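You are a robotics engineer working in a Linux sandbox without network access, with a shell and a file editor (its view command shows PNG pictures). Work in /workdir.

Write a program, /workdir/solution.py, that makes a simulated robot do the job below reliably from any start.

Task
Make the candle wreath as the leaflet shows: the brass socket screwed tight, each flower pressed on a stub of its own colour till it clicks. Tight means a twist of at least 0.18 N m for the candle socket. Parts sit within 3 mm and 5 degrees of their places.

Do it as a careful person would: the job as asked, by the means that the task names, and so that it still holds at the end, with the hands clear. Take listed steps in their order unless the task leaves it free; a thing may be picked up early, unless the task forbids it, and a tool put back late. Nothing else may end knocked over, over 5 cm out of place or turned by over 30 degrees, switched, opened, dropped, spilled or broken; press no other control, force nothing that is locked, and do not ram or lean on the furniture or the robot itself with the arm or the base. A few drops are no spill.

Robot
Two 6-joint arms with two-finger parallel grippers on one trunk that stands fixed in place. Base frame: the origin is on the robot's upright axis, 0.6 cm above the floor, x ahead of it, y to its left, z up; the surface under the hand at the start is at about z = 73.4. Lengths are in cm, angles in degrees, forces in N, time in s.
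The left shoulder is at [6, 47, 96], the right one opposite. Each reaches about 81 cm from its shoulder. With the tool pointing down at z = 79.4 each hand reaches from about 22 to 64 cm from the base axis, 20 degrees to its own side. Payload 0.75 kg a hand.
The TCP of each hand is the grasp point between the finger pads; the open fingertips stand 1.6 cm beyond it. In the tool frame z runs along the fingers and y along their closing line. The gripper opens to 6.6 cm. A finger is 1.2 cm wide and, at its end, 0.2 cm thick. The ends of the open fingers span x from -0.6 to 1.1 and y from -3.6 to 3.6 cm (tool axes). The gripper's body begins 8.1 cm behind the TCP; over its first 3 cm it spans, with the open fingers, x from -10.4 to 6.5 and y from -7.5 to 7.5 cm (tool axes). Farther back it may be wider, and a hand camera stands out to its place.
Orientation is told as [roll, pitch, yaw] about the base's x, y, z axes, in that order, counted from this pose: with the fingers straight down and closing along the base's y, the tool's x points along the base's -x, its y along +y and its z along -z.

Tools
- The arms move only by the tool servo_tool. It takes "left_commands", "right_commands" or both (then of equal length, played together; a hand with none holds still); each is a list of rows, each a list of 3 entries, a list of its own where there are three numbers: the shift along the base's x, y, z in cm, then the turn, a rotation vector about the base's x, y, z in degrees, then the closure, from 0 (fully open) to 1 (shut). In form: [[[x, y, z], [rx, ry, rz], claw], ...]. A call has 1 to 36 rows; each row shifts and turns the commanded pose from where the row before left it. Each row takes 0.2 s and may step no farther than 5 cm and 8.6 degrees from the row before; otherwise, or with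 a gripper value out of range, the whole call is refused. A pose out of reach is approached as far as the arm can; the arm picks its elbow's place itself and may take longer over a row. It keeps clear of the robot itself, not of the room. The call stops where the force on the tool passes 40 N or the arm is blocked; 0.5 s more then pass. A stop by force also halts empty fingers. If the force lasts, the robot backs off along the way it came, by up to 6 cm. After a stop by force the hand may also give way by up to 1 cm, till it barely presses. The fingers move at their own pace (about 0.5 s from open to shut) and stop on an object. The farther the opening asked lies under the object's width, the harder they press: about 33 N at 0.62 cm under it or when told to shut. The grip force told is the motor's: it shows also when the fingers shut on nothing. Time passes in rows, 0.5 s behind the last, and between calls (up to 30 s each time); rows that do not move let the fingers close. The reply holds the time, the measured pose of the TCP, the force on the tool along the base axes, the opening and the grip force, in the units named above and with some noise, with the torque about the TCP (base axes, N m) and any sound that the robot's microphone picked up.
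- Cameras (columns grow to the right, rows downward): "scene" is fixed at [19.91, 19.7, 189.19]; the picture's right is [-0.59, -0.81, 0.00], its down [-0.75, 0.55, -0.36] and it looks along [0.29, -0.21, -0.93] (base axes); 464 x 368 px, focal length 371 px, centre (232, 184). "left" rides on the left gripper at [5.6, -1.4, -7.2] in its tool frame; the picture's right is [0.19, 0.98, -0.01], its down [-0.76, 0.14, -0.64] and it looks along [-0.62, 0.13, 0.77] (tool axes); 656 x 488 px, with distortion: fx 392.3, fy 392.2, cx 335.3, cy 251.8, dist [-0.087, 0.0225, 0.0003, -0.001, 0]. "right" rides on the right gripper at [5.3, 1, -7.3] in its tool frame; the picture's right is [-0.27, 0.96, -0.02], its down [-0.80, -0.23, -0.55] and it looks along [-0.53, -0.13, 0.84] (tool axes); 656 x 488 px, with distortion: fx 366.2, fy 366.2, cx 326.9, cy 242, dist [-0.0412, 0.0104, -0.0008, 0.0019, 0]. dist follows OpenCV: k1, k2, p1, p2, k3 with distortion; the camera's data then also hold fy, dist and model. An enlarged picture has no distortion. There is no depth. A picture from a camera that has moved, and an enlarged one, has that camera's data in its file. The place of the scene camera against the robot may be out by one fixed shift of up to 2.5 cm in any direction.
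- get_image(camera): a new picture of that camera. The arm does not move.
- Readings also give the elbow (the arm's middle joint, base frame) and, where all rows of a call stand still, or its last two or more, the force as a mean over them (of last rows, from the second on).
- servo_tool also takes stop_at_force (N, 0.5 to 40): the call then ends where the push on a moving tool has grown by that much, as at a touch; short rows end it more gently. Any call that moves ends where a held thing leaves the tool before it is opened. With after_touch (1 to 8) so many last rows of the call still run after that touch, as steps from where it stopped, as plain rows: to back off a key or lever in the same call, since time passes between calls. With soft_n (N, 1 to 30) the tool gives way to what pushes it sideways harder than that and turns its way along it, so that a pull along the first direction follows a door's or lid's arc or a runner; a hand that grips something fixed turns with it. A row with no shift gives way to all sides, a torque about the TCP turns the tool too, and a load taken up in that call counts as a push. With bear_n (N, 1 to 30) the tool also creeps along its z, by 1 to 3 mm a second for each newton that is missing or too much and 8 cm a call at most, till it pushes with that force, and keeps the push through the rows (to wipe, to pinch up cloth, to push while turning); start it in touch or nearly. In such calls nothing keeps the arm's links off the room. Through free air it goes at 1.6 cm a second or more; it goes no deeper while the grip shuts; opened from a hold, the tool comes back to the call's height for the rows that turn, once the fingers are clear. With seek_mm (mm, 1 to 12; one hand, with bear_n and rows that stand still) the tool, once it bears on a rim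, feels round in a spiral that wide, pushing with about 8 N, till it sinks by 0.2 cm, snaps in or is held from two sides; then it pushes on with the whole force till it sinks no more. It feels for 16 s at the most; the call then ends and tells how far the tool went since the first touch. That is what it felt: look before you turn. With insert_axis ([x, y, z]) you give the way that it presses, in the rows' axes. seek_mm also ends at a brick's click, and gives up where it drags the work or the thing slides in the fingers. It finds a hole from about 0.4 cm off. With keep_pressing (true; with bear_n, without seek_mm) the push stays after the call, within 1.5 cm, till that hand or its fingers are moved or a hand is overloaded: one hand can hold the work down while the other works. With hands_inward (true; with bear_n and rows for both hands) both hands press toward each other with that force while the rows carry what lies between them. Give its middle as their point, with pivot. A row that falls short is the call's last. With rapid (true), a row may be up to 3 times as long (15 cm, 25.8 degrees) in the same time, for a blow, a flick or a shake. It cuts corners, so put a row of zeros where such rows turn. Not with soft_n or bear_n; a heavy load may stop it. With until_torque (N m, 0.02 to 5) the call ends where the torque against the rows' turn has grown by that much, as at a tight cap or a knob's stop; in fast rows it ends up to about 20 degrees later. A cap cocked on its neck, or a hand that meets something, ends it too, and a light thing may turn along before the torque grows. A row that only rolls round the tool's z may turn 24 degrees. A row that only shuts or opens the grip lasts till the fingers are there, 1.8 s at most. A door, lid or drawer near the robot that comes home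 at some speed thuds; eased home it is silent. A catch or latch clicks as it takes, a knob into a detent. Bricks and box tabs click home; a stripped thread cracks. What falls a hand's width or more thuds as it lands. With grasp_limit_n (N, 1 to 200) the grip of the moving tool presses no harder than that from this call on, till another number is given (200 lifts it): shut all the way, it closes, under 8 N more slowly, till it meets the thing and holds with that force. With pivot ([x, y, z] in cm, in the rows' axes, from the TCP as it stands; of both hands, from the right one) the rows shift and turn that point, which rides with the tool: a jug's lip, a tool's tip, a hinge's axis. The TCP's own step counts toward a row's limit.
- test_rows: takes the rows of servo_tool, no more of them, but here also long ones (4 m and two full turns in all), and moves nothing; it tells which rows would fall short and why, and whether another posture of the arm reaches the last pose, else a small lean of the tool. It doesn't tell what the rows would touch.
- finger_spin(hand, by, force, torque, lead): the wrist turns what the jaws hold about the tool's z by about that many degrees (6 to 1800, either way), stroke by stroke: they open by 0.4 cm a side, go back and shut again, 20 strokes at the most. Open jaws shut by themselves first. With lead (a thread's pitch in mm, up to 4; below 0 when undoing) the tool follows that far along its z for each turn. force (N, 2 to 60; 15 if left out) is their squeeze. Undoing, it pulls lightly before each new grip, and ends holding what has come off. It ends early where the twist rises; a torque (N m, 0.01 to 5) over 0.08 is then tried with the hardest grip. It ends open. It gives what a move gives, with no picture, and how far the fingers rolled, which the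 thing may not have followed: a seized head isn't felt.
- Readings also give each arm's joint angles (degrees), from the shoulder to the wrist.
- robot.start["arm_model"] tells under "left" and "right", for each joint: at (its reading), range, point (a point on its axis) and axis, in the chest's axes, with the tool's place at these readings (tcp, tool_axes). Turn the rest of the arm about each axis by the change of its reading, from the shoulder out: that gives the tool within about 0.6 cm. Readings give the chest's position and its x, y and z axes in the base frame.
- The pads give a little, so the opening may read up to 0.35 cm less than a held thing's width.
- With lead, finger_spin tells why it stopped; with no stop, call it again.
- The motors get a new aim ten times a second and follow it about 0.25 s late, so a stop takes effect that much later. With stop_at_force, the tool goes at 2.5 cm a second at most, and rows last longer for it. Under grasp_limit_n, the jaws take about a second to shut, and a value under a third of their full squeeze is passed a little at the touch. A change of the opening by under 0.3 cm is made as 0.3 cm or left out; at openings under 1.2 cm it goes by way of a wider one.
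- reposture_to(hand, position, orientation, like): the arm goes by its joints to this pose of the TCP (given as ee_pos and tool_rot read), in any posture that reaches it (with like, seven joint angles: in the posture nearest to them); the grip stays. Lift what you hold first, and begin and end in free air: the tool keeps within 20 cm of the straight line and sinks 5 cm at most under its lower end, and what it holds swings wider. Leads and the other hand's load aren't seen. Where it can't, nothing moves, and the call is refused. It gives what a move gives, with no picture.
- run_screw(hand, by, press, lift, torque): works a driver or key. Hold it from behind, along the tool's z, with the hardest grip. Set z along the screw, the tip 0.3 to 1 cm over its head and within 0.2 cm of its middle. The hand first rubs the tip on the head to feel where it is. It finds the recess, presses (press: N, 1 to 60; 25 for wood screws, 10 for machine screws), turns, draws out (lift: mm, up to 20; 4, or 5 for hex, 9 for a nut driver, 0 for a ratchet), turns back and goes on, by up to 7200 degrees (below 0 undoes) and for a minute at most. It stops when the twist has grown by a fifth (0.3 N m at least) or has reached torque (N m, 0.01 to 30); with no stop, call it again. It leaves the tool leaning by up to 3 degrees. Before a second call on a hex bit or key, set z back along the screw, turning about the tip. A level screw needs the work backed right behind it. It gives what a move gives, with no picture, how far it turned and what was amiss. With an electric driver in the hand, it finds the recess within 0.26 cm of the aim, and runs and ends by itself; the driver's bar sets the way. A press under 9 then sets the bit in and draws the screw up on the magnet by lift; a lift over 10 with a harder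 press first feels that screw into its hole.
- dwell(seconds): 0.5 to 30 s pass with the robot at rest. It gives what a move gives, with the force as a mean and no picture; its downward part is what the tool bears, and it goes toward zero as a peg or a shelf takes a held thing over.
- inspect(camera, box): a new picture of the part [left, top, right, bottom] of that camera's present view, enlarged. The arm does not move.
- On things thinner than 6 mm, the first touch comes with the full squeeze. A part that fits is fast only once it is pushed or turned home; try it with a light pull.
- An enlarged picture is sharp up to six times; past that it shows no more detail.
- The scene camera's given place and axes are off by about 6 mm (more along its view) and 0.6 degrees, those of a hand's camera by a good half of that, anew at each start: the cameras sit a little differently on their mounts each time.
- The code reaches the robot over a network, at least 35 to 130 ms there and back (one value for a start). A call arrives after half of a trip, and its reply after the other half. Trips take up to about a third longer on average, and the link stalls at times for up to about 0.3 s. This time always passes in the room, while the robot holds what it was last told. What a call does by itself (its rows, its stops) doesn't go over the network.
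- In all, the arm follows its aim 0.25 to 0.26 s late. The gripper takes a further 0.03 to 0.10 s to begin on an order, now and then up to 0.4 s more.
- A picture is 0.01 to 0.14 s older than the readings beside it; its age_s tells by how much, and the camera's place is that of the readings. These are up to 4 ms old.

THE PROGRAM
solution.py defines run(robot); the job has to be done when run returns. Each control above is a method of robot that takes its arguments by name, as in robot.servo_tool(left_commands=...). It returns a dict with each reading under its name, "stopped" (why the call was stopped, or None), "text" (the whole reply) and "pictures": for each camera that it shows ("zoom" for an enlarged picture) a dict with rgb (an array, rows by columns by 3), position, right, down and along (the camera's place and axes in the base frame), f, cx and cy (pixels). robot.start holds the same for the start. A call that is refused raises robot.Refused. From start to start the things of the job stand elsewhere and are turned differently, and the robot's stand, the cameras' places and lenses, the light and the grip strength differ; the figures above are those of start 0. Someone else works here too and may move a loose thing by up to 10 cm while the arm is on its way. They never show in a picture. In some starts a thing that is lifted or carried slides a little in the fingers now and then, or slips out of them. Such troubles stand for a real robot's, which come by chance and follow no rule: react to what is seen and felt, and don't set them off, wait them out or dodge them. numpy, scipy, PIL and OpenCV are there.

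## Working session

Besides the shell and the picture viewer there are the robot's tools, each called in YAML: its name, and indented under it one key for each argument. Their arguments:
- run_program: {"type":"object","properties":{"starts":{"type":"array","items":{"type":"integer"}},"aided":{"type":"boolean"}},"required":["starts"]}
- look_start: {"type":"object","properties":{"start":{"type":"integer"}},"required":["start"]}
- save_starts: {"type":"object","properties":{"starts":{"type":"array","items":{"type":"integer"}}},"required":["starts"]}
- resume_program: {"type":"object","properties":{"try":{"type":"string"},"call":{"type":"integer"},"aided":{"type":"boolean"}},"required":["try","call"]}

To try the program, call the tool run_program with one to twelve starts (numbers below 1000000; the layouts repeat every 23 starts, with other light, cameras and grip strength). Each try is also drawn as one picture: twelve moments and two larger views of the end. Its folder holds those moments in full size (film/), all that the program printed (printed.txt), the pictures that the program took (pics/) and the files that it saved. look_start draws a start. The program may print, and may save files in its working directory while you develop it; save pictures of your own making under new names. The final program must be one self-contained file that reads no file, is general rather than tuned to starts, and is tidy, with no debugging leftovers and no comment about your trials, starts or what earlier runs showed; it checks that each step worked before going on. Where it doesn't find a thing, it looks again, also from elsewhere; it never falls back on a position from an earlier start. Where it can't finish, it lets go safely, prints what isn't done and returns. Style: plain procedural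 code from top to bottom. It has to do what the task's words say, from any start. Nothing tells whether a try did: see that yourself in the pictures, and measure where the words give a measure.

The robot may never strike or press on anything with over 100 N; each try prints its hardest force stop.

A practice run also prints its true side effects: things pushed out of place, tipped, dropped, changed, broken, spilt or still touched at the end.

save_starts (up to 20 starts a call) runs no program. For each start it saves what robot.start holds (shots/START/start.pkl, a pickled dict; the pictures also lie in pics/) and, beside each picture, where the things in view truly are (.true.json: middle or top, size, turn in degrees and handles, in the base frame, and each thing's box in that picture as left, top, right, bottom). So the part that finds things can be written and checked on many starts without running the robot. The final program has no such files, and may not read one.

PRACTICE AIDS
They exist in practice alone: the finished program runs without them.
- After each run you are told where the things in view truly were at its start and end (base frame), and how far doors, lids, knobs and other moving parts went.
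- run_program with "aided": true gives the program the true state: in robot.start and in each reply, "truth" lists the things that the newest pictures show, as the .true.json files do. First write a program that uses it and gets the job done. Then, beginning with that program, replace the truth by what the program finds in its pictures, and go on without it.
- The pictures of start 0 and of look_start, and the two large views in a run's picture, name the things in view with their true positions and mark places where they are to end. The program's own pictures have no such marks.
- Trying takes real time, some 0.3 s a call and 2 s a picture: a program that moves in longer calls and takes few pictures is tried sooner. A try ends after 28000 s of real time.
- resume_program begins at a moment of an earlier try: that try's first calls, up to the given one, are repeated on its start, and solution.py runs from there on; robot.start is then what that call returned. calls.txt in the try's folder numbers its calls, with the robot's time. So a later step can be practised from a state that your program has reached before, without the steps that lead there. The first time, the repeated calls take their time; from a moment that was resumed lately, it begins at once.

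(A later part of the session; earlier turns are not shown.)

```bash
cd /workdir && cat src/70_handling.py
```

```text
# ---------------------------------------------------------------- picking up and putting down

SQUEEZE = {"chimney": 14}


def measure_load(job, arm, views):
    """Measure how the load sits in the fingers. A flower is squashed along their closing line."""
    part, pad = arm["load"], arm["tool"] @ shift(PAD)
    if "flower" in part["kind"]:
        across = arm["grip"][1, :3]
        squash = np.eye(4)
        squash[:3, :3] -= np.outer(across, across) * np.clip((3.86 - arm["width"] / job["size"]) / 4.46, 0, 0.3)
        part["solid"] = posed(job["kit"][part["kind"]]["solid"], squash)
    axes = [pad[:3, 1]] + [Z] * (part["kind"] == "arc")
    guess(job, part, views, place(pad), [axis * angle for axis in axes for angle in range(-32, 33, 8)],
          patch(1.2, 0.15)[:, [0, 2, 1]] @ pad[:3, :3].T)
    for reach in (0.6, 0.2):
        shares = refit(job, part, views, [0.3, 0.1, 0.3, 3, 6, 3], pad, reach)
    if shares.max() < 0.35:
        raise Trouble("the %s is not seen in the fingers" % part["kind"])
    arm["grip"] = inverse(arm["tool"]) @ part["pose"]


def look_at_load(job, arm):
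    measure_load(job, arm, [look(job, arm, middle_of(arm["load"]), arm["load"]["radius"] + 1.2)])


def measure_resting(job, part, views, about):
    """Measure where a part lies. On the base or across the board's edge its height and tilt are open."""
    levels = ground(job, middle_of(part) + patch(part["radius"], 1))
    uneven = part is not job["base"] and (np.ptp(levels) > 0 or levels.max() > job["board"]["pose"][2, 3] + 0.5)
    guess(job, part, views, about, [Z * angle for angle in (-8, 0, 8)], patch(1.5, 0.15))
    spread = [0.5, 0.5, 0.4, 4, 4, 4] if uneven else [0.5, 0.5, 0.08, 0.3, 0.3, 4]
    if refit(job, part, views, spread, shift(about), 0.6)[-1] < 0.36:
        raise Trouble("the %s is not where it was" % part["kind"])


def grasp(job, part, carry):
    """Look at a part from above and from nearby, and shut the fingers on it."""
    arm, grip = carry["arm"], carry["grip"]
    park(job, other(job, arm))
    set_jaws(arm, carry["wide"])
    travel(job, arm, raised(arm, reach(arm, part["pose"] @ grip @ shift(-Z * HOVER))))
    views = []
    for back in (HOVER, 1.5):
        pad = moved(part["pose"] @ grip, PAD)
        views.append(look(job, arm, (pad + middle_of(part)) / 2, part["radius"] + 2))
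        measure_resting(job, part, views, pad)
        move(job, arm, part["pose"] @ grip @ shift(-Z * back))
    for back in (0.6, 0):
        move(job, arm, part["pose"] @ grip @ shift(-Z * back))
    if length(moved(arm["tool"], PAD) - moved(part["pose"] @ grip, PAD)) > 0.7:
        raise Trouble("the fingers do not get round the %s" % part["kind"])
    work_jaws(job, arm, 0, SQUEEZE.get(part["kind"], 200))
    if not 0.55 * carry["width"] < arm["width"] < carry["width"] + 0.6:
        raise Trouble("the fingers have missed the %s" % part["kind"])
    arm["load"], arm["grip"] = part, inverse(arm["tool"]) @ part["pose"]
    arm["grip"][1, 3] -= moved(arm["grip"] @ grip, PAD)[1]


def pick_up(job, part, carry):
    arm = carry["arm"]
    grasp(job, part, carry)
    part.pop("seat", None)
    move(job, arm, shift(Z * part.pop("lift", LIFT)) @ arm["tool"])
    look_at_load(job, arm)


def open_hand(job, arm, opening):
    """Stop pressing and open the fingers."""
    part, arm["load"] = arm["load"], None
    if part:
        part["solid"] = job["kit"][part["kind"]]["solid"]
    glide(job, arm, [arm["q"]], learn=0)
    work_jaws(job, arm, opening)


def withdraw(job, arm):
    path = [q for q in reach(arm, line(arm["tool"], arm["tool"] @ shift(-Z * HOVER), 0.7)) if in_range(q, 5)] or [arm["q"]]
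    glide(job, arm, path + [raised(arm, path[-1])], 1.5, 1)


def tool_for(arm, pose, height=0.0):
    """The tool pose that holds the load at a height over this pose."""
    return shift(Z * height) @ pose @ inverse(arm["grip"])


def height_over(part, pose):
    return part["pose"][2, 3] - pose[2, 3]


def lower(job, arm, pose, top, bottom, step):
    """Lower the load over a pose from one height to another, or till it bears on something."""
    free = arm["force"][2]
    for height in np.arange(top - step, bottom - 0.9, -step):
        move(job, arm, tool_for(arm, pose, height), learn=0)
        left = height_over(arm["load"], pose)
        if left < bottom or left - height > 0.8 or (left - height > 0.2 and arm["force"][2] - free > 3.5):
            return


def bring_over(job, arm, pose, height):
    q = reach(arm, tool_for(arm, pose, height))
    if not in_range(q, 3):
        raise Trouble("the %s sits too far askew in the fingers" % arm["load"]["kind"])
    travel(job, arm, q)


def put_down(job, arm, pose, opening):
    bring_over(job, arm, pose, LIFT)
    look_at_load(job, arm)
    for height in (1.2, 0.6, 0.25):
        move(job, arm, tool_for(arm, pose, height))
    lower(job, arm, pose, 0.25, 0.05, 0.25)
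    open_hand(job, arm, opening)
    withdraw(job, arm)


def unload(job, arm):
    """Put the load down on a free spot, tilted as it is now unless a small turn stands it on a face."""
    part = arm["load"]
    down = part["pose"][:3, :3] @ -max((rest @ like for rest in part["rests"] for like in part["likes"]),
                                      key=lambda rest: rest[2, :3] @ part["pose"][2, :3])[2, :3]
    tree = obstacles(job, arm)
    for pose in (turn_onto(down, -Z) @ part["pose"], turn_onto(arm["tool"][:3, 2], -Z) @ part["pose"]):
        pose = shift(-middle_of(part, pose) * [1, 1, 0] - Z * moved(pose, part["solid"]["skin"])[:, 2].min()) @ pose
        poses = np.array([standing(spot, yaw) @ pose for spot in free_spots(job, part, BETWEEN_HANDS) for yaw in range(0, 360, 15)])
        tools = poses @ inverse(arm["grip"])
        cost = strain(reach(arm, tools), tools)
        for i in np.argsort(cost)[:np.isfinite(cost).sum()]:
            if gap(job, arm_hulls(arm, reach(arm, tools[i]), OPENING), tree) > -0.1:
                return put_down(job, arm, poses[i], OPENING)
    raise Trouble("there is no place to put the %s down" % part["kind"])


def clear_hands(job):
    """Let go safely and fold both arms away."""
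    for arm in sorted(job["arms"], key=lambda each: each["claw"]):
        part, arm["booked"] = arm["load"], []
        if part and part is not job["base"] and "seat" not in part:
            unload(job, arm)
        elif part or clearance(job, arm, arm["q"], obstacles(job, None)) < 2:
            open_hand(job, arm, min(arm["width"] + 1.5, OPENING))
            withdraw(job, arm)
        park(job, arm)
        set_jaws(arm, OPENING)


def fetch(job, parts, goals, extra=0.0, depth=0):
    """Pick up one of these parts with a grip that takes it to a goal, moving others out of the way if need be."""
    for _ in range(8):
        (_, carries), part = min(((plan(job, part, goals, extra), part) for part in parts), key=lambda each: each[0][0])
        if not carries:
            make_room(job, part, goals, extra, depth)
            continue
        parts = [part]
        pick_up(job, part, carries[0])
        if len(carries) == 1:
            return carries[0]
        put_down(job, carries[0]["arm"], carries[0]["goal"], carries[0]["loose"])
    raise Trouble("the %s cannot be brought into a fit grip" % part["kind"])


def set_aside(job, part, depth=0):
    carry = fetch(job, [part], table_stops(job, part, ASIDE), 0.0, depth)
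    put_down(job, carry["arm"], carry["goal"], carry["loose"])


def make_room(job, part, goals, extra, depth):
    """Set aside the neighbour that keeps the hand from a part."""
    others = sorted((each for each in loose_parts(job) if each is not part),
                    key=lambda each: length(middle_of(each) - middle_of(part)) - each["radius"])
    carries = plan(job, part, goals, extra, others)[1]
    if not carries or not others or depth > 1:
        raise Trouble("no hand gets at the %s" % part["kind"])
    arm, tool = carries[0]["arm"], part["pose"] @ carries[0]["grip"]
    hulls = [each for back in (0, HOVER) for each in arm_hulls(arm, reach(arm, tool @ shift(-Z * back)), OPENING)]
    set_aside(job, min(others, key=lambda each: gap(job, hulls, cKDTree(moved(each["pose"], each["solid"]["skin"])), False)),
              depth + 1)
```

```bash
cd /workdir && cat src/80_fitting.py src/90_main.py
```

```text
# ---------------------------------------------------------------- fitting parts on the base
# A step names a kind of part, its seat on the base, the height over that seat at which the two first meet
# ("entry"), the height from which the part comes ("lift") and where the base stands for it ("berth").

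TIGHT = 0.18


def misfit(job, part, seat):
    """How far a part is off its seat sideways and upward, and by what angle."""
    off = inverse(job["base"]["pose"] @ seat) @ part["pose"] @ part["likes"]
    off = off[np.trace(off, axis1=1, axis2=2).argmax()]
    angle = angle_between(off[:3, 2], Z) if len(part["likes"]) > 2 else length(turn_vector(off))
    return length(off[:2, 3]), off[2, 3], angle


def entered(job, part, step):
    aside, height, angle = misfit(job, part, step["seat"])
    return aside < 0.3 and height < step["entry"] - 0.3 and angle < 10


def watch_step(job, step, height=0.0):
    """Both hands' views of a step's seat and of its part at a height over it."""
    model = job["kit"][step["kind"]]
    middle = middle_of(model, job["base"]["pose"] @ step["seat"])
    return watch(job, middle + Z * (height / 2 - 1), max(6, model["radius"] + 1 + height / 2))


def enter(job, arm, step, seat):
    """Bring the load into its seat; draw back and aim anew where it catches."""
    part, entry = arm["load"], step["entry"]
    for attempt in range(8):
        if attempt or step["lift"] > entry + 3:
            move(job, arm, tool_for(arm, job["base"]["pose"] @ seat, entry + 1.3))
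            measure_load(job, arm, watch_step(job, step, entry))
        pose = job["base"]["pose"] @ seat
        if gap(job, arm_hulls(arm, reach(arm, tool_for(arm, pose)), arm["width"]), obstacles(job, None, [part])) < -0.3:
            raise Trouble("the %s sits too deep in the fingers" % part["kind"])
        for height in (1.3, 0.8, 0.5, 0.3, 0.2, 0.15, 0.15)[attempt > 0:]:
            move(job, arm, tool_for(arm, pose, entry + height))
            if height < 0.4 and length((place(part["pose"]) - place(pose))[:2]) < 0.07:
                break
        lower(job, arm, pose, entry + 0.15, entry - 0.45, 0.3)
        measure_load(job, arm, watch_step(job, step, entry))
        if entered(job, part, step):
            return
        move(job, arm, shift(Z * 1.8) @ arm["tool"], learn=0)
    move(job, arm, tool_for(arm, job["base"]["pose"] @ seat, step["lift"]))
    raise Trouble("the %s does not go in" % part["kind"])


def press_home(job, arm, step, seat):
    """Press the load down ever harder: a flower till it clicks, anything else till it is seen to be home."""
    part, pose = arm["load"], job["base"]["pose"] @ seat
    lower(job, arm, pose, height_over(part, pose), 0, 0.4)
    for force in range(4, 30, 4):
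        if "snap" in job["heard"] or height_over(part, pose) < -0.6:
            return
        push(job, arm, tool_for(arm, pose, height_over(part, pose)), moved(arm["tool"], PAD), force)
        if "flower" not in part["kind"]:
            measure_load(job, arm, watch_step(job, step))
            if misfit(job, part, step["seat"])[1] < 0.12:
                return


def turn_socket(job, arm, angle, **options):
    """Turn the socket clockwise while pressing it down, which keeps the base from turning along."""
    pose = arm["load"]["pose"]
    goal = turn(-Z * angle, place(pose)) @ turn_onto(pose[:3, 2], Z, place(pose)) @ arm["tool"]
    return push(job, arm, goal, place(pose), 6, **options)


def holds_tight(job, arm):
    """Turn on in small steps and tell whether the twist passes the tight mark by a good margin."""
    twists = []
    while len(twists) < 12 and arm["q"][5] < JOINTS_HIGH[5] - 4 and sum(each > TIGHT + 0.12 for each in twists) < 3:
        turn_socket(job, arm, 4)
        twists.append(arm["twist"])
    return sum(each > TIGHT + 0.06 for each in twists) >= 3


def screw_down(job, arm, step):
    """Turn the socket stroke by stroke till it is down on the ring and tight."""
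    part = arm["load"]
    park(job, other(job, arm))
    for _ in range(14):
        free = turn_socket(job, arm, 0)
        while free and arm["q"][5] < 100:
            free = turn_socket(job, arm, min(90, 115 - arm["q"][5]), until_torque=0.15)
        tight = (not free or arm["twist"] > TIGHT) and holds_tight(job, arm)
        open_hand(job, arm, 4.6)
        refit(job, part, watch(job, place(part["pose"]), 9), [0.2, 0.2, 0.3, 1, 1, 3], reach=0.6)
        if tight and misfit(job, part, step["seat"])[1] < 0.15:
            step["tight"] = True
            return
        centre = place(job["base"]["pose"]) * [1, 1, 0] + Z * (part["pose"][2, 3] + 2.3 * job["size"] + PAD[2])
        q = reach(arm, shift(centre) @ FINGERS_DOWN)
        q[5] = -150
        for _ in range(2):
            glide(job, arm, [q], rest=1)
        work_jaws(job, arm, 0)
        arm["load"], arm["grip"] = part, inverse(arm["tool"]) @ standing(centre * [1, 1, 0] + Z * part["pose"][2, 3])


def check(job, step):
    """Look whether a step's part sits right with the hands off it, and tell what is amiss."""
    part = step["part"]
    views = watch_step(job, step)
    if refit(job, part, views, [0.3] * 3 + [3] * 3).max() < 0.38:
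        del step["part"], part["seat"]
        return "is not on its seat"
    part["seat"] = inverse(job["base"]["pose"]) @ part["pose"]
    aside, height, angle = misfit(job, part, step["seat"])
    if np.hypot(aside, height) > 0.28 or angle > 4.5:
        return "sits askew"
    if "flower" in step["kind"] and "snap" not in job["heard"]:
        return "has not clicked"
    if step["kind"] == "socket" and "tight" not in step:
        return "is not tight"
    return None


def seat_costs(job, kind):
    """What each grip costs at the seat. The socket is screwed along the wrist's axis; a flower's stem should be in view."""
    model = job["kit"][kind]
    grips = model["grips"]
    if kind == "socket":
        return np.where((length(grips[:, :2, 3]) < 0.05) & (grips[:, 2, 2] < -0.999), 0, np.inf)
    if "flower" in kind:
        return np.where(grips[:, 2, 0] < -0.35, 0, 8)
    return np.where(model["poor"] < 5, 0, np.inf)


def fit_part(job, step):
    """Bring a step's part to its seat, or take it anew where it is, and make it fast."""
    kind, part = step["kind"], step.get("part")
    extra = seat_costs(job, kind)
    if part and entered(job, part, step):
        carries = cheapest_chain(job, dict(part, lift=0), [], [(part["pose"], 0, 0)], extra, [part])[1]
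        if not carries:
            raise Trouble("no hand gets at the %s" % kind)
        carry = dict(carries[0], goal=part["pose"])
        grasp(job, part, carry)
    else:
        parts = [step.pop("part")] if part else [each for each in loose_parts(job) if each["kind"] == kind]
        if not parts:
            raise Trouble("no %s is in sight" % kind)
        carry = fetch(job, parts, [(job["base"]["pose"] @ step["seat"], step["lift"], 0)], extra)
        bring_over(job, carry["arm"], carry["goal"], step["lift"])
    arm, seat = carry["arm"], inverse(job["base"]["pose"]) @ carry["goal"]
    part, home = arm["load"], tool_for(arm, carry["goal"])
    hover = reach(arm, home @ shift(-Z * HOVER))
    arm["booked"] = [reach(arm, home), hover, raised(arm, hover)]
    take_post(job, other(job, arm), moved(shift(Z * step["entry"]) @ carry["goal"], part["solid"]["skin"][::10]), part)
    arm["booked"] = []
    if "seat" not in part:
        job["heard"] = ""
        measure_load(job, arm, watch_step(job, step, step["lift"]))
        enter(job, arm, step, seat)
        step["part"] = part
        part.update(seat=seat, lift=step["lift"])
    if kind == "socket":
        screw_down(job, arm, step)
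    else:
        press_home(job, arm, step, seat)
    if arm["load"]:
        open_hand(job, arm, carry["loose"])
    withdraw(job, arm)
    amiss = check(job, step)
    if amiss:
        raise Trouble("the %s %s" % (kind, amiss))


# ---------------------------------------------------------------- the job


def swept_by_base(job, thing, start, end):
    """How near the base's rim comes to a thing while it slides from one point to another."""
    points = (moved(thing["pose"], thing["solid"]["skin"][::3]) - start)[:, :2]
    way = (end - start)[:2]
    along = np.clip(points @ way / max(way @ way, 1e-9), 0, 1)
    return length(points - along[:, None] * way).min() - BASE_RADIUS * job["size"]


def choose_berth(job, inset):
    """A place for the base that a hand reaches from straight above, at least inset from the board's front edge."""
    home, board = job["base"]["pose"], job["board"]["pose"]

    def cost(end):
        far = min(length((end - place(arm["mount"]))[:2]) for arm in job["arms"])
        overhang = STUB_CIRCLE * job["size"] - BOARD_HALF[0] * job["size"] - moved(inverse(board), end)[0]
        in_the_way = sum(swept_by_base(job, part, place(home), end) < 1 for part in loose_parts(job))
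        return max(far - 55, 0) + 12 * max(far - 58, 0) + 4 * in_the_way + 5 * (overhang > 0) + length(end - place(home)) / 20

    ends = place(home) + grid(np.arange(0, (inset - BOARD_HALF[0]) * job["size"], -0.4), np.arange(-14, 14, 0.4)) @ board[:3, :3].T
    ends = [end for end in ends if swept_by_base(job, job["board"], place(home), end) > 0.6]
    return shift(min(ends, key=cost) - place(home)) @ home


def slide_base(job, berth):
    """Take the base by its slot and slide it over the board."""
    base = job["base"]
    for _ in range(3):
        off = untwist(inverse(berth) @ base["pose"])
        if (length(off[:2]) < 0.9 and abs(off[5]) < 10) or any(part["kind"] == "bow" for part in fitted_parts(job)):
            return
        for part in loose_parts(job):
            if swept_by_base(job, part, place(base["pose"]), place(berth)) < 0.8:
                set_aside(job, part)
        carries = cheapest_chain(job, base, [], [(berth, 0, 0)], 0.0, fitted_parts(job))[1]
        if not carries:
            make_room(job, base, [(berth, 0, 0)], 0.0, 0)
            continue
        arm = carries[0]["arm"]
        grasp(job, base, carries[0])
        for _ in range(2):
            move(job, arm, tool_for(arm, berth), 0.4)
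        put_base(job, standing([*base["pose"][:2, 3], berth[2, 3]], heading(base["pose"][:3, 0])))
        open_hand(job, arm, carries[0]["loose"])
        withdraw(job, arm)
        watch(job, moved(base["pose"], -X * STUB_CIRCLE), 9)
    raise Trouble("the base does not slide to its place")


def leaflet_steps(job):
    """The steps in the leaflet's order. Each stub's colour is read from the scene picture."""
    size, home = job["size"], job["base"]["pose"]
    job["berth"], steady = choose_berth(job, 3), choose_berth(job, STUB_CIRCLE)
    stubs = [toward(angle) * STUB_CIRCLE for angle in sorted(STUB_ANGLES, key=lambda angle: abs(wrapped(angle)))]
    shafts = moved(home, (np.array(stubs)[:, None] + np.outer(np.arange(1, 3.3, 0.2), Z)) * size)
    pinkness = (likeness(job["mosaic"], shafts, "pink") - likeness(job["mosaic"], shafts, "yellow")).mean(1)
    rows = [("ring", np.eye(4), STUD_TOP, 3.2, job["berth"]),
            ("socket", shift(Z * RING_FLOOR), STUD_TOP - RING_FLOOR, 3.0, job["berth"])]
    rows += [("arc", standing(toward(angle) * STUB_CIRCLE, angle), STUB_SHOULDER, 4.8, steady) for angle in (45, -45, 135, -135)]
    for kind, pink in (("pink flower", True), ("yellow flower", False)):
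        rows += [(kind, shift(stub + Z * STUB_SHOULDER), STUB_TOP - STUB_SHOULDER, 3.0, steady)
                 for stub, hue in zip(stubs, pinkness) if (hue > np.median(pinkness)) == pink]
    rows += [("bow", standing(-X * SLOT_OUT + Z * (SLOT_TOP - 1.09), 90), 1.09, 3.0, home),
             ("candle", shift(Z * (RING_FLOOR + SOCKET_FLOOR)), 1.82, 3.6, home),
             ("chimney", shift(Z * RING_FLOOR), 1.09, 11.5, home)]
    return [{"kind": kind, "seat": shift(place(seat) * (size - 1)) @ seat, "entry": entry * size, "lift": lift, "berth": berth}
            for kind, seat, entry, lift, berth in rows]


def do_step(job, step):
    """Carry out a step. After any trouble, let go, look the whole table over and try again."""
    for _ in range(6):
        try:
            slide_base(job, step["berth"])
            return fit_part(job, step)
        except Trouble as trouble:
            print("Trying again:", trouble)
        clear_hands(job)
        survey(job, scene_mosaic(job))
    raise Trouble("the %s could not be fitted" % step["kind"])


def run(robot):
    job, steps = new_job(robot), [{"kind": "whole wreath"}]
    try:
        survey(job, begin(job))
        steps = leaflet_steps(job)
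        while steps:
            do_step(job, steps[0])
            steps.pop(0)
        clear_hands(job)
        print("The wreath is done.")
    except (Trouble, robot.Refused) as trouble:
        print("Stopped: %s. Not done: %s." % (trouble, ", ".join(step["kind"] for step in steps)))
```

```bash
cd /workdir && for f in exp/dev.py exp/trace.py exp/e20.py tmp/off.py tmp/t25.py tools.py show.py tmp/t21.py; do echo "#### $f"; cat $f; done; ls runs
```

```text
#### exp/dev.py
import pickle,time,os
np.set_printoptions(precision=2,suppress=True,linewidth=200)
LOG=[]
class Counted:
    def __init__(s,r,n=0): s.r=r; s.n=n; s.start=r.start; s.Refused=r.Refused
    def __getattr__(s,k):
        def f(**a):
            s.n+=1; r=getattr(s.r,k)(**a)
            for l in r['text'].split('\n'):
                if k not in('inspect','get_image') and not l.startswith(('t:','left_','right_','chest','left joints','right joints','truth')): print('      #%d'%s.n,l[:300])
            return r
        return f
def checkpoint(job,name):
    pickle.dump((dict(job,robot=None),job['robot'].n),open(name+'.pkl','wb')); print('CHECKPOINT',name,job['robot'].n,'t',job['reply']['t'])
def restore(robot,path):
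    job,n=pickle.load(open(path,'rb')); job['robot']=Counted(robot,n); take_readings(job,robot.start); return job
def note(label,view,*things):
    LOG.append((label,dict(view,rgb=cv2.imencode('.jpg',view['rgb'],[1,96])[1]),[(t['kind'],t['pose'].copy()) for t in things]))
def dump(job): pickle.dump((job['size'],LOG),open('log.pkl','wb'))
#### exp/trace.py
def traced():
    G=globals(); _move,_refit,_push,_watch,_jaws=move,refit,push,watch,work_jaws
    def tmove(job,arm,goal,step=1.0,learn=0.7):
        z=arm['tool'][2,3]; r=_move(job,arm,goal,step,learn); print('      move%s z%.2f'%(' ' if learn else '*',goal[2,3]),moved(arm['tool'],PAD)-moved(goal,PAD),turn_vector(arm['tool']@inverse(goal)).round(1),arm['force'].round(1)); return r
    def trefit(job,part,views,spread,frame=None,reach=0.5,**k):
        P=part['pose']; sh=_refit(job,part,views,spread,frame,reach,**k); fr=shift(place(P)) if frame is None else frame
        print('    fit[%d]'%len(LOG),part['kind'],untwist(inverse(fr)@part['pose']@inverse(P)@fr),sh,'at',moved(inverse(job['base']['pose']),place(part['pose'])),'tilt %.1f'%angle_between(part['pose'][:3,2],Z),'w',[a['width'] for a in job['arms'] if a['load']])
        for v in views:
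            if id(v['rgb'])==SEEN.get('ids',{}).get(id(v['rgb']),(0,))[0]: LOG[SEEN['ids'][id(v['rgb'])][1]][2][0]=(part['kind'],part['pose'].copy())
            else:
                SEEN['ids']=dict(list(SEEN.get('ids',{}).items())[-3:]); SEEN['ids'][id(v['rgb'])]=(id(v['rgb']),len(LOG),v['rgb']); note('#%d'%job['robot'].n,v,part,job['base'])
        return sh
    def tpush(job,arm,goal,point,force):
        r=_push(job,arm,goal,point,force); print('      push',force,'z%.2f'%arm['tool'][2,3],place(arm['tool'])-place(goal),turn_vector(arm['tool']@inverse(goal)).round(1),arm['force'].round(1)); return r
    def twatch(job,*a,**k):
        B=job['base']['pose']; V=_watch(job,*a,**k); print('    base',untwist(inverse(B)@job['base']['pose'])[[0,1,5]],[moved(v['pose']@inverse(x['tool']@x['eye']),a[0])-a[0] for v,x in zip(V,job['arms'])]); return V
    G.update(move=tmove,refit=trefit,push=tpush,watch=twatch)
SEEN={}
traced()
#### exp/e20.py
def run(robot):
    job=restore(robot,'/workdir/runs/022_start4/c.pkl'); k=job['size']; arm=job['arms'][1]; p=arm['load']; seat=job['tmp']
    def show(l): print(l,arm['q'][5].round(1),arm['force'].round(1),job['reply']['right_moment'][2],place(arm['tool']),arm['width'],job['reply']['right_finger_force'])
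    def see():
        v=look(job,arm); refit(job,job['base'],[v],[.5,.5,.1,.3,.3,6],reach=1.5); print('yaw',heading(job['base']['pose'][:3,0]))
    try:
        see(); T=arm['tool']
        push(job,arm,T,place(p['pose']),5)
        for i in range(12): steer(job,arm,[arm['aim']+[0,0,0,0,0,3]],1); show('turn')
        see()
        for i in range(4): steer(job,arm,[arm['aim']+[0,0,0,0,0,37]],8); show('fast')
        see()
        push(job,arm,arm['tool'],place(p['pose']),5)
        for i in range(14): steer(job,arm,[arm['aim']+[0,0,0,0,0,-3]],1); show('back')
        see()
    finally: dump(job)
#### tmp/off.py
import sys,os; sys.path[:0]=['.','tmp']
from t13 import *
def offline(s):
    f=f'tmp/off{s}.pkl'
    m=as_view(pickle.load(open(f'runs/009_start{s}/mosaic.pkl','rb')))
    if not os.path.exists(f): pickle.dump(find_base(m),open(f,'wb'))
    pose,k=pickle.load(open(f,'rb'))
    rb=Rb(); rb.start=pickle.load(open(f'shots/{s}/start.pkl','rb'))
    job={'robot':rb,'arms':[new_arm(rb,h) for h in SIDES],'board':{},'leaflet':{},'scene':m,'base':{},'clutter':np.zeros((0,3)),'heard':'','size':k}
    job['things']=[job['base'],job['board'],job['leaflet']]
    for a in job['arms']: a.update(q=parked(a),width=6.6,tool=tool_at(a,parked(a)))
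    m['screens']=np.concatenate([moved(P,p['faces']) for a in job['arms'] for p,P in arm_hulls(a,a['q'],6.6)])
    job['kit']=kit(k); job['base'].update(job['kit']['base'],pose=pose); lay_out_board(job,pose@shift(-Z*BASE_THICKNESS*k))
    return job,m
def truth(s):
    return json.load(open(glob.glob(f'shots/{s}/pics/*scene.true.json')[0]))
def with_parts(s):
    job,m=offline(s); job['grey']=np.median(hue_of(sample(m['rgb'],project(m,moved(job['board']['pose'],grid(np.arange(-12,13),np.r_[-38:-14,14:38]))))),0)
    job['parts']=[dict(job['kit'][k],pose=P) for k,P in pickle.load(open(f'tmp/parts{s}.pkl','rb'))]; job['things']+=job['parts']; job['mosaic']=m; return job,m
#### tmp/t25.py
from off import *
exec(open('exp/aid.py').read())
W=['ring','socket','bow','candle','chimney']+['arc','pink flower','yellow flower']*4
for s in map(int,sys.argv[1:]):
    job,m=offline(s); t0=time.time()
    job['grey']=np.median(hue_of(sample(m['rgb'],project(m,moved(job['board']['pose'],grid(np.arange(-12,13),np.r_[-38:-14,14:38]))))),0)
    parts=find_parts(job,m,W); T=[t for t in truth(s)['things'] if t['name'] in NAMES]
    print(s,len(parts),'%.0fs'%(time.time()-t0))
    for kd in dict.fromkeys(W):
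        o=[]
        for p in sorted(job['rated'],key=lambda p:-p['score']):
            if p['kind']!=kd: continue
            took=any(p is x for x in parts)
            if not took and any(overlap(p,x) and x['kind']==kd for x in parts): o.append('(%.2f)'%p['score']); continue
            d=[(length(project(m,middle_of(p))-project(m,np.array(t['centre'])))/13,t['tilt']) for t in T if NAMES[t['name']]==kd]; d,tl=min(d) if d else (0,0); tilt=angle_between(p['pose'][:3,2],Z)
            o.append(('%.2f'%p['score']+(' BAD%s'%middle_of(p).round(0) if d>3 else '')+(' tilt%d/%d'%(tilt,tl) if abs(tilt-tl)>4 else '')) if took else '[%.2f%s]'%(p['score'],'o'*any(overlap(p,x) for x in parts)))
        print('   %-14s'%kd,' '.join(o[:W.count(kd)+3]))
    pickle.dump([(p['kind'],p['pose']) for p in parts],open(f'tmp/parts{s}.pkl','wb'))
#### tools.py
import glob,sys,numpy as np
from PIL import Image,ImageDraw
def sheet(fs,out='tmp/a.png',cols=3,w=None,label=True):
    ims=[Image.open(f).convert('RGB') if isinstance(f,str) else Image.fromarray(f) for f in fs]
    w=w or max(i.width for i in ims)
    ims=[i.resize((w,int(i.height*w/i.width)),Image.LANCZOS) if i.width!=w else i for i in ims]
    h=max(i.height for i in ims); cols=min(cols,len(ims))
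    W=Image.new('RGB',(w*cols,h*((len(ims)+cols-1)//cols)))
    for k,i in enumerate(ims):
        if label: ImageDraw.Draw(i).text((2,2),fs[k].split('/')[-1] if isinstance(fs[k],str) else str(k),fill=(255,255,0))
        W.paste(i,(w*(k%cols),h*(k//cols)))
    W.save(out)
if __name__=='__main__':
    sheet(sys.argv[3:],cols=int(sys.argv[1]),w=int(sys.argv[2]))
import json,cv2
def load(f):
    c=json.load(open(f[:-4]+'.json')); c={k:(np.array(v) if isinstance(v,list) else v) for k,v in c.items()}
    c['rgb']=np.array(Image.open(f).convert('RGB')); return c
def proj0(c,P):
    P=np.asarray(P,float); d=P-c['position']; z=d@c['along']; x=d@c['right']/z; y=d@c['down']/z
    if 'dist' in c:
        k1,k2,p1,p2,k3=c['dist']; r=x*x+y*y; g=1+k1*r+k2*r*r+k3*r**3
        x,y=x*g+2*p1*x*y+p2*(r+2*x*x),y*g+p1*(r+2*y*y)+2*p2*x*y
    return np.stack([c['f']*x+c['cx'],c.get('fy',c['f'])*y+c['cy']],-1)
def ortho(c,o,u,v,ur,vr,s=30,grid=1,gamma=1):
    a=np.arange(ur[0],ur[1],1/s); b=np.arange(vr[0],vr[1],1/s)
    P=np.array(o)+a[None,:,None]*np.array(u)+b[:,None,None]*np.array(v)
    m=(proj0(c,P)-.5).astype(np.float32); im=cv2.remap(c['rgb'],m[...,0],m[...,1],cv2.INTER_CUBIC)
    im=((im/255.)**gamma*255).astype(np.uint8)
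    if grid:
        for i in np.arange(np.ceil(ur[0]),ur[1],grid):
            cv2.putText(im,'%g'%i,(int((i-ur[0])*s)-4,10),0,.35,(255,0,0))
            for j in np.arange(np.ceil(vr[0]),vr[1],grid): cv2.circle(im,(int(round((i-ur[0])*s)),int(round((j-vr[0])*s))),1,(255,0,0),-1)
        for j in np.arange(np.ceil(vr[0]),vr[1],grid): cv2.putText(im,'%g'%j,(0,int((j-vr[0])*s)+4),0,.35,(255,0,0))
    return im
def draw(L,view,items,margin=None,size=None,flip=False):
    """items: (solid,pose[,colour]); crop round them if margin"""
    v=view; im=v['rgb']; lo=np.zeros(2); k=1
    if margin is not None:
        P=np.concatenate([L.moved(i[1],i[0]['skin']) for i in items]); px=L.project(v,P); m=margin*v['f']/L.length(P.mean(0)-L.place(v['pose']))
        c=(px.min(0)+px.max(0))/2; r=(px.max(0)-px.min(0)).max()/2+m; r=min(r,600); lo=c-r; k=(size or 400)/(2*r)
        im=cv2.warpAffine(im,np.array([[k,0,-lo[0]*k],[0,k,-lo[1]*k]]),(size or 400,)*2,flags=cv2.INTER_CUBIC)
    im=im.copy()
    for it in items:
        p,n,w=L.outline(it[0],it[1],v)
        for u in (L.project(v,p)-lo)*k: cv2.circle(im,(int(u[0]*16),int(u[1]*16)),14,it[2] if len(it)>2 else (0,255,255),-1,cv2.LINE_AA,4)
    return np.ascontiguousarray(im[::-1,::-1]) if flip else im
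def outline_idx(L,solid,pose,view):
    eye = L.moved(L.inverse(pose), L.place(view["pose"]))
    look = L.unit(eye - solid["edge"])
    one, two = (look * solid["one"]).sum(1), (look * solid["two"]).sum(1)
    i = np.flatnonzero((one * two < 0) | (solid["sharp"] & (one > 0.08) & (two > 0.08)))
    i = i[L.in_picture(view, L.project(view, L.moved(pose, solid["edge"][i])))]
    i = i[~L.hidden(eye, solid["edge"][i] + 0.02 * L.unit(solid["one"][i] + solid["two"][i]), solid["faces"])]
    i = i[~L.hidden(L.place(view["pose"]), L.moved(pose, solid["edge"][i]), view["screens"])]
    return i
def shapefit(L,fn,G,free,obs,reach=.15,detail=60,its=3,prior=.3,spread=[2,2,2,5,5,5],quiet=False):
    """obs: list of [views, pose]; joint refinement of shape and poses"""
    G={k:v+(1e-3*np.sin(i*1.7+1) if k in free else 0) for i,(k,v) in enumerate(G.items())}; m=len(free)
    for it in range(its):
        S=fn(G); D=[]
        for k in free:
            for e in (-1e-5,1e-5):
                S2=fn(dict(G,**{k:G[k]+e}))
                if len(S2['edge'])==len(S['edge']): break
            D.append((S2['edge']-S['edge'])/e)
        terms=[]
        for n,(views,pose) in enumerate(obs):
          for whole in views:
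            v=L.close_up(whole,L.moved(pose,S['skin'][::5]),1,detail); i=outline_idx(L,S,pose,v); p,nr,w=L.outline(S,pose,v)
            if len(p)<5: continue
            px=L.project(v,p); fr=L.shift(L.place(pose)); loc=p-L.place(pose)
            sl=[((L.project(v,L.moved(pose,S['edge'][i]+1e-3*d[i]))-px)*nr).sum(1)*1e3 for d in D]+[((L.project(v,L.moved(fr@L.twist(s),loc))-px)*nr).sum(1)*1e3 for s in np.eye(6)*1e-3]
            wd=max(reach*v['per_cm'],2.5); terms.append((n,np.array(sl).T,*L.edges_near(v,px,nr,1.5*wd),w,wd))
        N=m+6*len(obs); ch=np.zeros(N); sp=np.r_[[prior]*m,np.tile(np.maximum(spread,1e-6),len(obs))]
        for blur in np.geomspace(.7,.3,6):
            H=np.diag(sp**-2.); b=np.zeros(N); sc=[]
            for n,sl,off,cl,w,wd in terms:
                ix=np.r_[:m,m+6*n:m+6*n+6]; miss=(off-(sl@ch[ix])[:,None])/wd; ma=cl*np.exp(-.5*(miss/blur)**2); ma*=(w/(ma.sum(1)+.15)/(blur*wd)**2*3)[:,None]
                H[np.ix_(ix,ix)]+=sl.T@(sl*ma.sum(1)[:,None]); b[ix]+=sl.T@(ma*off).sum(1); sc.append(w@(np.sqrt(cl)*np.exp(-2*miss**2)).max(1)/w.sum())
            ch=np.linalg.solve(H,b)
        for j,k in enumerate(free): G[k]+=ch[j]
        for n,o in enumerate(obs):
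            fr=L.shift(L.place(o[1])); o[1]=fr@L.twist(ch[m+6*n:m+6*n+6])@L.inverse(fr)@o[1]
        if not quiet: print('share %.3f'%np.mean(sc),' '.join('%s=%.3f'%(k,G[k]) for k in free))
    return G
def plot(series,w=600,h=300,title='',line=True):
    im=np.full((h,w,3),255,np.uint8); P=np.concatenate([np.c_[x,y] for x,y in series]); lo=P.min(0); hi=P.max(0)+1e-9
    for (x,y),c in zip(series,[(0,0,255),(255,0,0),(0,160,0),(200,120,0),(150,0,150),(0,150,150)]*3):
        p=((np.c_[x,y]-lo)/(hi-lo)*[w-20,-(h-30)]+[10,h-15]).astype(np.int32)
        if line: cv2.polylines(im,[p],False,c,1,cv2.LINE_AA)
        for u in p: cv2.circle(im,tuple(map(int,u)),2,c,-1)
    cv2.putText(im,'%s x %.2f..%.2f y %.2f..%.2f'%(title,lo[0],hi[0],lo[1],hi[1]),(5,12),0,.45,(0,0,0)); return im
#### show.py
import sys; sys.path[:0]=['.','tmp']
from t13 import *
def logof(run):
    k,LOG=pickle.load(open(f'runs/{run}/log.pkl','rb'))
    for l in LOG: l[1]['rgb']=cv2.imdecode(l[1]['rgb'],1)
    return k,LOG
if __name__=='__main__':
    k,LOG=logof(sys.argv[1]); K=kit(k); K['base']={'solid':scaled(base_solid(),k)}
    idx=eval('np.r_[%s]'%sys.argv[2]) if len(sys.argv)>2 else range(len(LOG)); ims=[]
    cols=int(sys.argv[3]) if len(sys.argv)>3 else 5
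    for i in idx:
        lab,v,th=LOG[i]; im=draw(L,v,[(K[a]['solid'],b,(0,255,255) if a!='base' else (255,0,0)) for a,b in th],flip=True)
        cv2.putText(im,'%d %s'%(i,lab),(20,30),0,1,(255,255,255),2); ims.append(im)
    sheet(ims,cols=cols,w=min(656,1650//cols),label=False)
#### tmp/t21.py
import sys; sys.path[:0]=['.','tmp']
from t13 import *
ims=[]
for s in map(int,sys.argv[1:]):
    m=as_view(pickle.load(open(f'runs/009_start{s}/mosaic.pkl','rb')))
    ims.append(ortho(c0(m),[0,0,75],-Y,-X,(-70,70),(-92,-18),11,0))
sheet(ims,cols=1)
002_start1
004_start1
005_start1
006_start1
007_start1
008_start1
009_start0
009_start1
009_start10
009_start11
009_start2
009_start3
009_start4
009_start5
009_start6
009_start7
009_start8
009_start9
010_start1
010_start4
010_start8
011_start1
011_start24
012_start1
013_start1
014_start4
014_start6
014_start7
015_start4
016_start4
017_start4
018_start4
019_start4
020_start4
021_start4
022_start4
023_start4
```

```bash
cd /workdir && cat tmp/t13.py exp/aid.py; python3 tmp/t21.py 4 6
```

```text
import sys; sys.path[:0]=['.']
from tools import *; import lib as L; from lib import *
import pickle,time
np.set_printoptions(precision=3,suppress=True,linewidth=200)
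class Rb: pass
def views(s):
    job=pickle.load(open(f'tmp/job{s}.pkl','rb')); rb=job['robot']=Rb(); V=[]
    for l in pickle.load(open(f'runs/010_start{s}/log.pkl','rb')):
        if 'pic' not in l: continue
        take_readings(job,l['r']); arm=job['arms'][l['h']=='right']; rb.inspect=lambda **k:{'pictures':{'zoom':l['pic']}}
        V.append(look(job,arm))
    return job,V
def c0(v): return dict(rgb=v['rgb'],position=v['pose'][:3,3],right=v['pose'][:3,0],down=v['pose'][:3,1],along=v['pose'][:3,2],f=v['f'],cx=v['c'][0]+.5,cy=v['c'][1]+.5)
if __name__=='__main__':
  ims=[]
  for s in (1,4):
    job,V=views(s); B=job['base']['pose']; k=job['size']
    m=as_view(pickle.load(open(f'runs/009_start{s}/mosaic.pkl','rb')))
    T=B
    for r in (2,1,.4): T,sh,_=fit(job['base']['solid'],T,[m],[2,2,2,.6,.6,.6],reach=r)
    m['pose']=B@inverse(T)@m['pose']; print(untwist(inverse(B)@T))
    ims.append(ortho(c0(m),place(B)-Z*k*1.59,-B[:3,1]*k,-B[:3,0]*k,(-48,48),(-20,18),19,2))
  sheet(ims,cols=1)
NAMES={'leafy arc':'arc','brass drip ring':'ring','battery candle':'candle','clear chimney':'chimney','purple bow':'bow','pink silk flower':'pink flower','yellow silk flower':'yellow flower'}
def parts_from_truth(job,mosaic,truth):
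    job['kit']=kit(job['size']); job['parts']=[]
    for t in truth:
        if t['name'] not in NAMES: continue
        p=dict(job['kit'][NAMES[t['name']]]); c=np.array(t['centre']); c[2]=max(ground(job,c),ground(job,c+patch(6,1)).max() if t['foot_top_z'][0]>job['board']['pose'][2,3]-.4 else 0)
        if t['foot_top_z'][0]<c[2]-.6 and t['tilt']<1: c[2]-=BOARD_THICKNESS*job['size']
        v=close_up(mosaic,c[None],9,8); sh=patch(1.6,.2); best=(-1,None)
        for f,rest in enumerate(p['rests']):
            if (f>0)!=(t['tilt']>30): continue
            for yaw in range(0,360 if abs(rest[2,2])<.99 else 360//len(p['likes']),8):
                P=standing(c,yaw)@rest; sc=sweep(v,p['solid'],P,sh)
                if sc.max()>best[0]: best=(sc.max(),shift(sh[sc.argmax()])@P)
        p['pose'],share,_=fit(p['solid'],best[1],[mosaic],[.5,.5,0,0,0,5] if t['tilt']<1 or t['tilt']>30 else [.5,.5,.5,8,8,5])
        job['parts'].append(p); job['things'].append(p)
```

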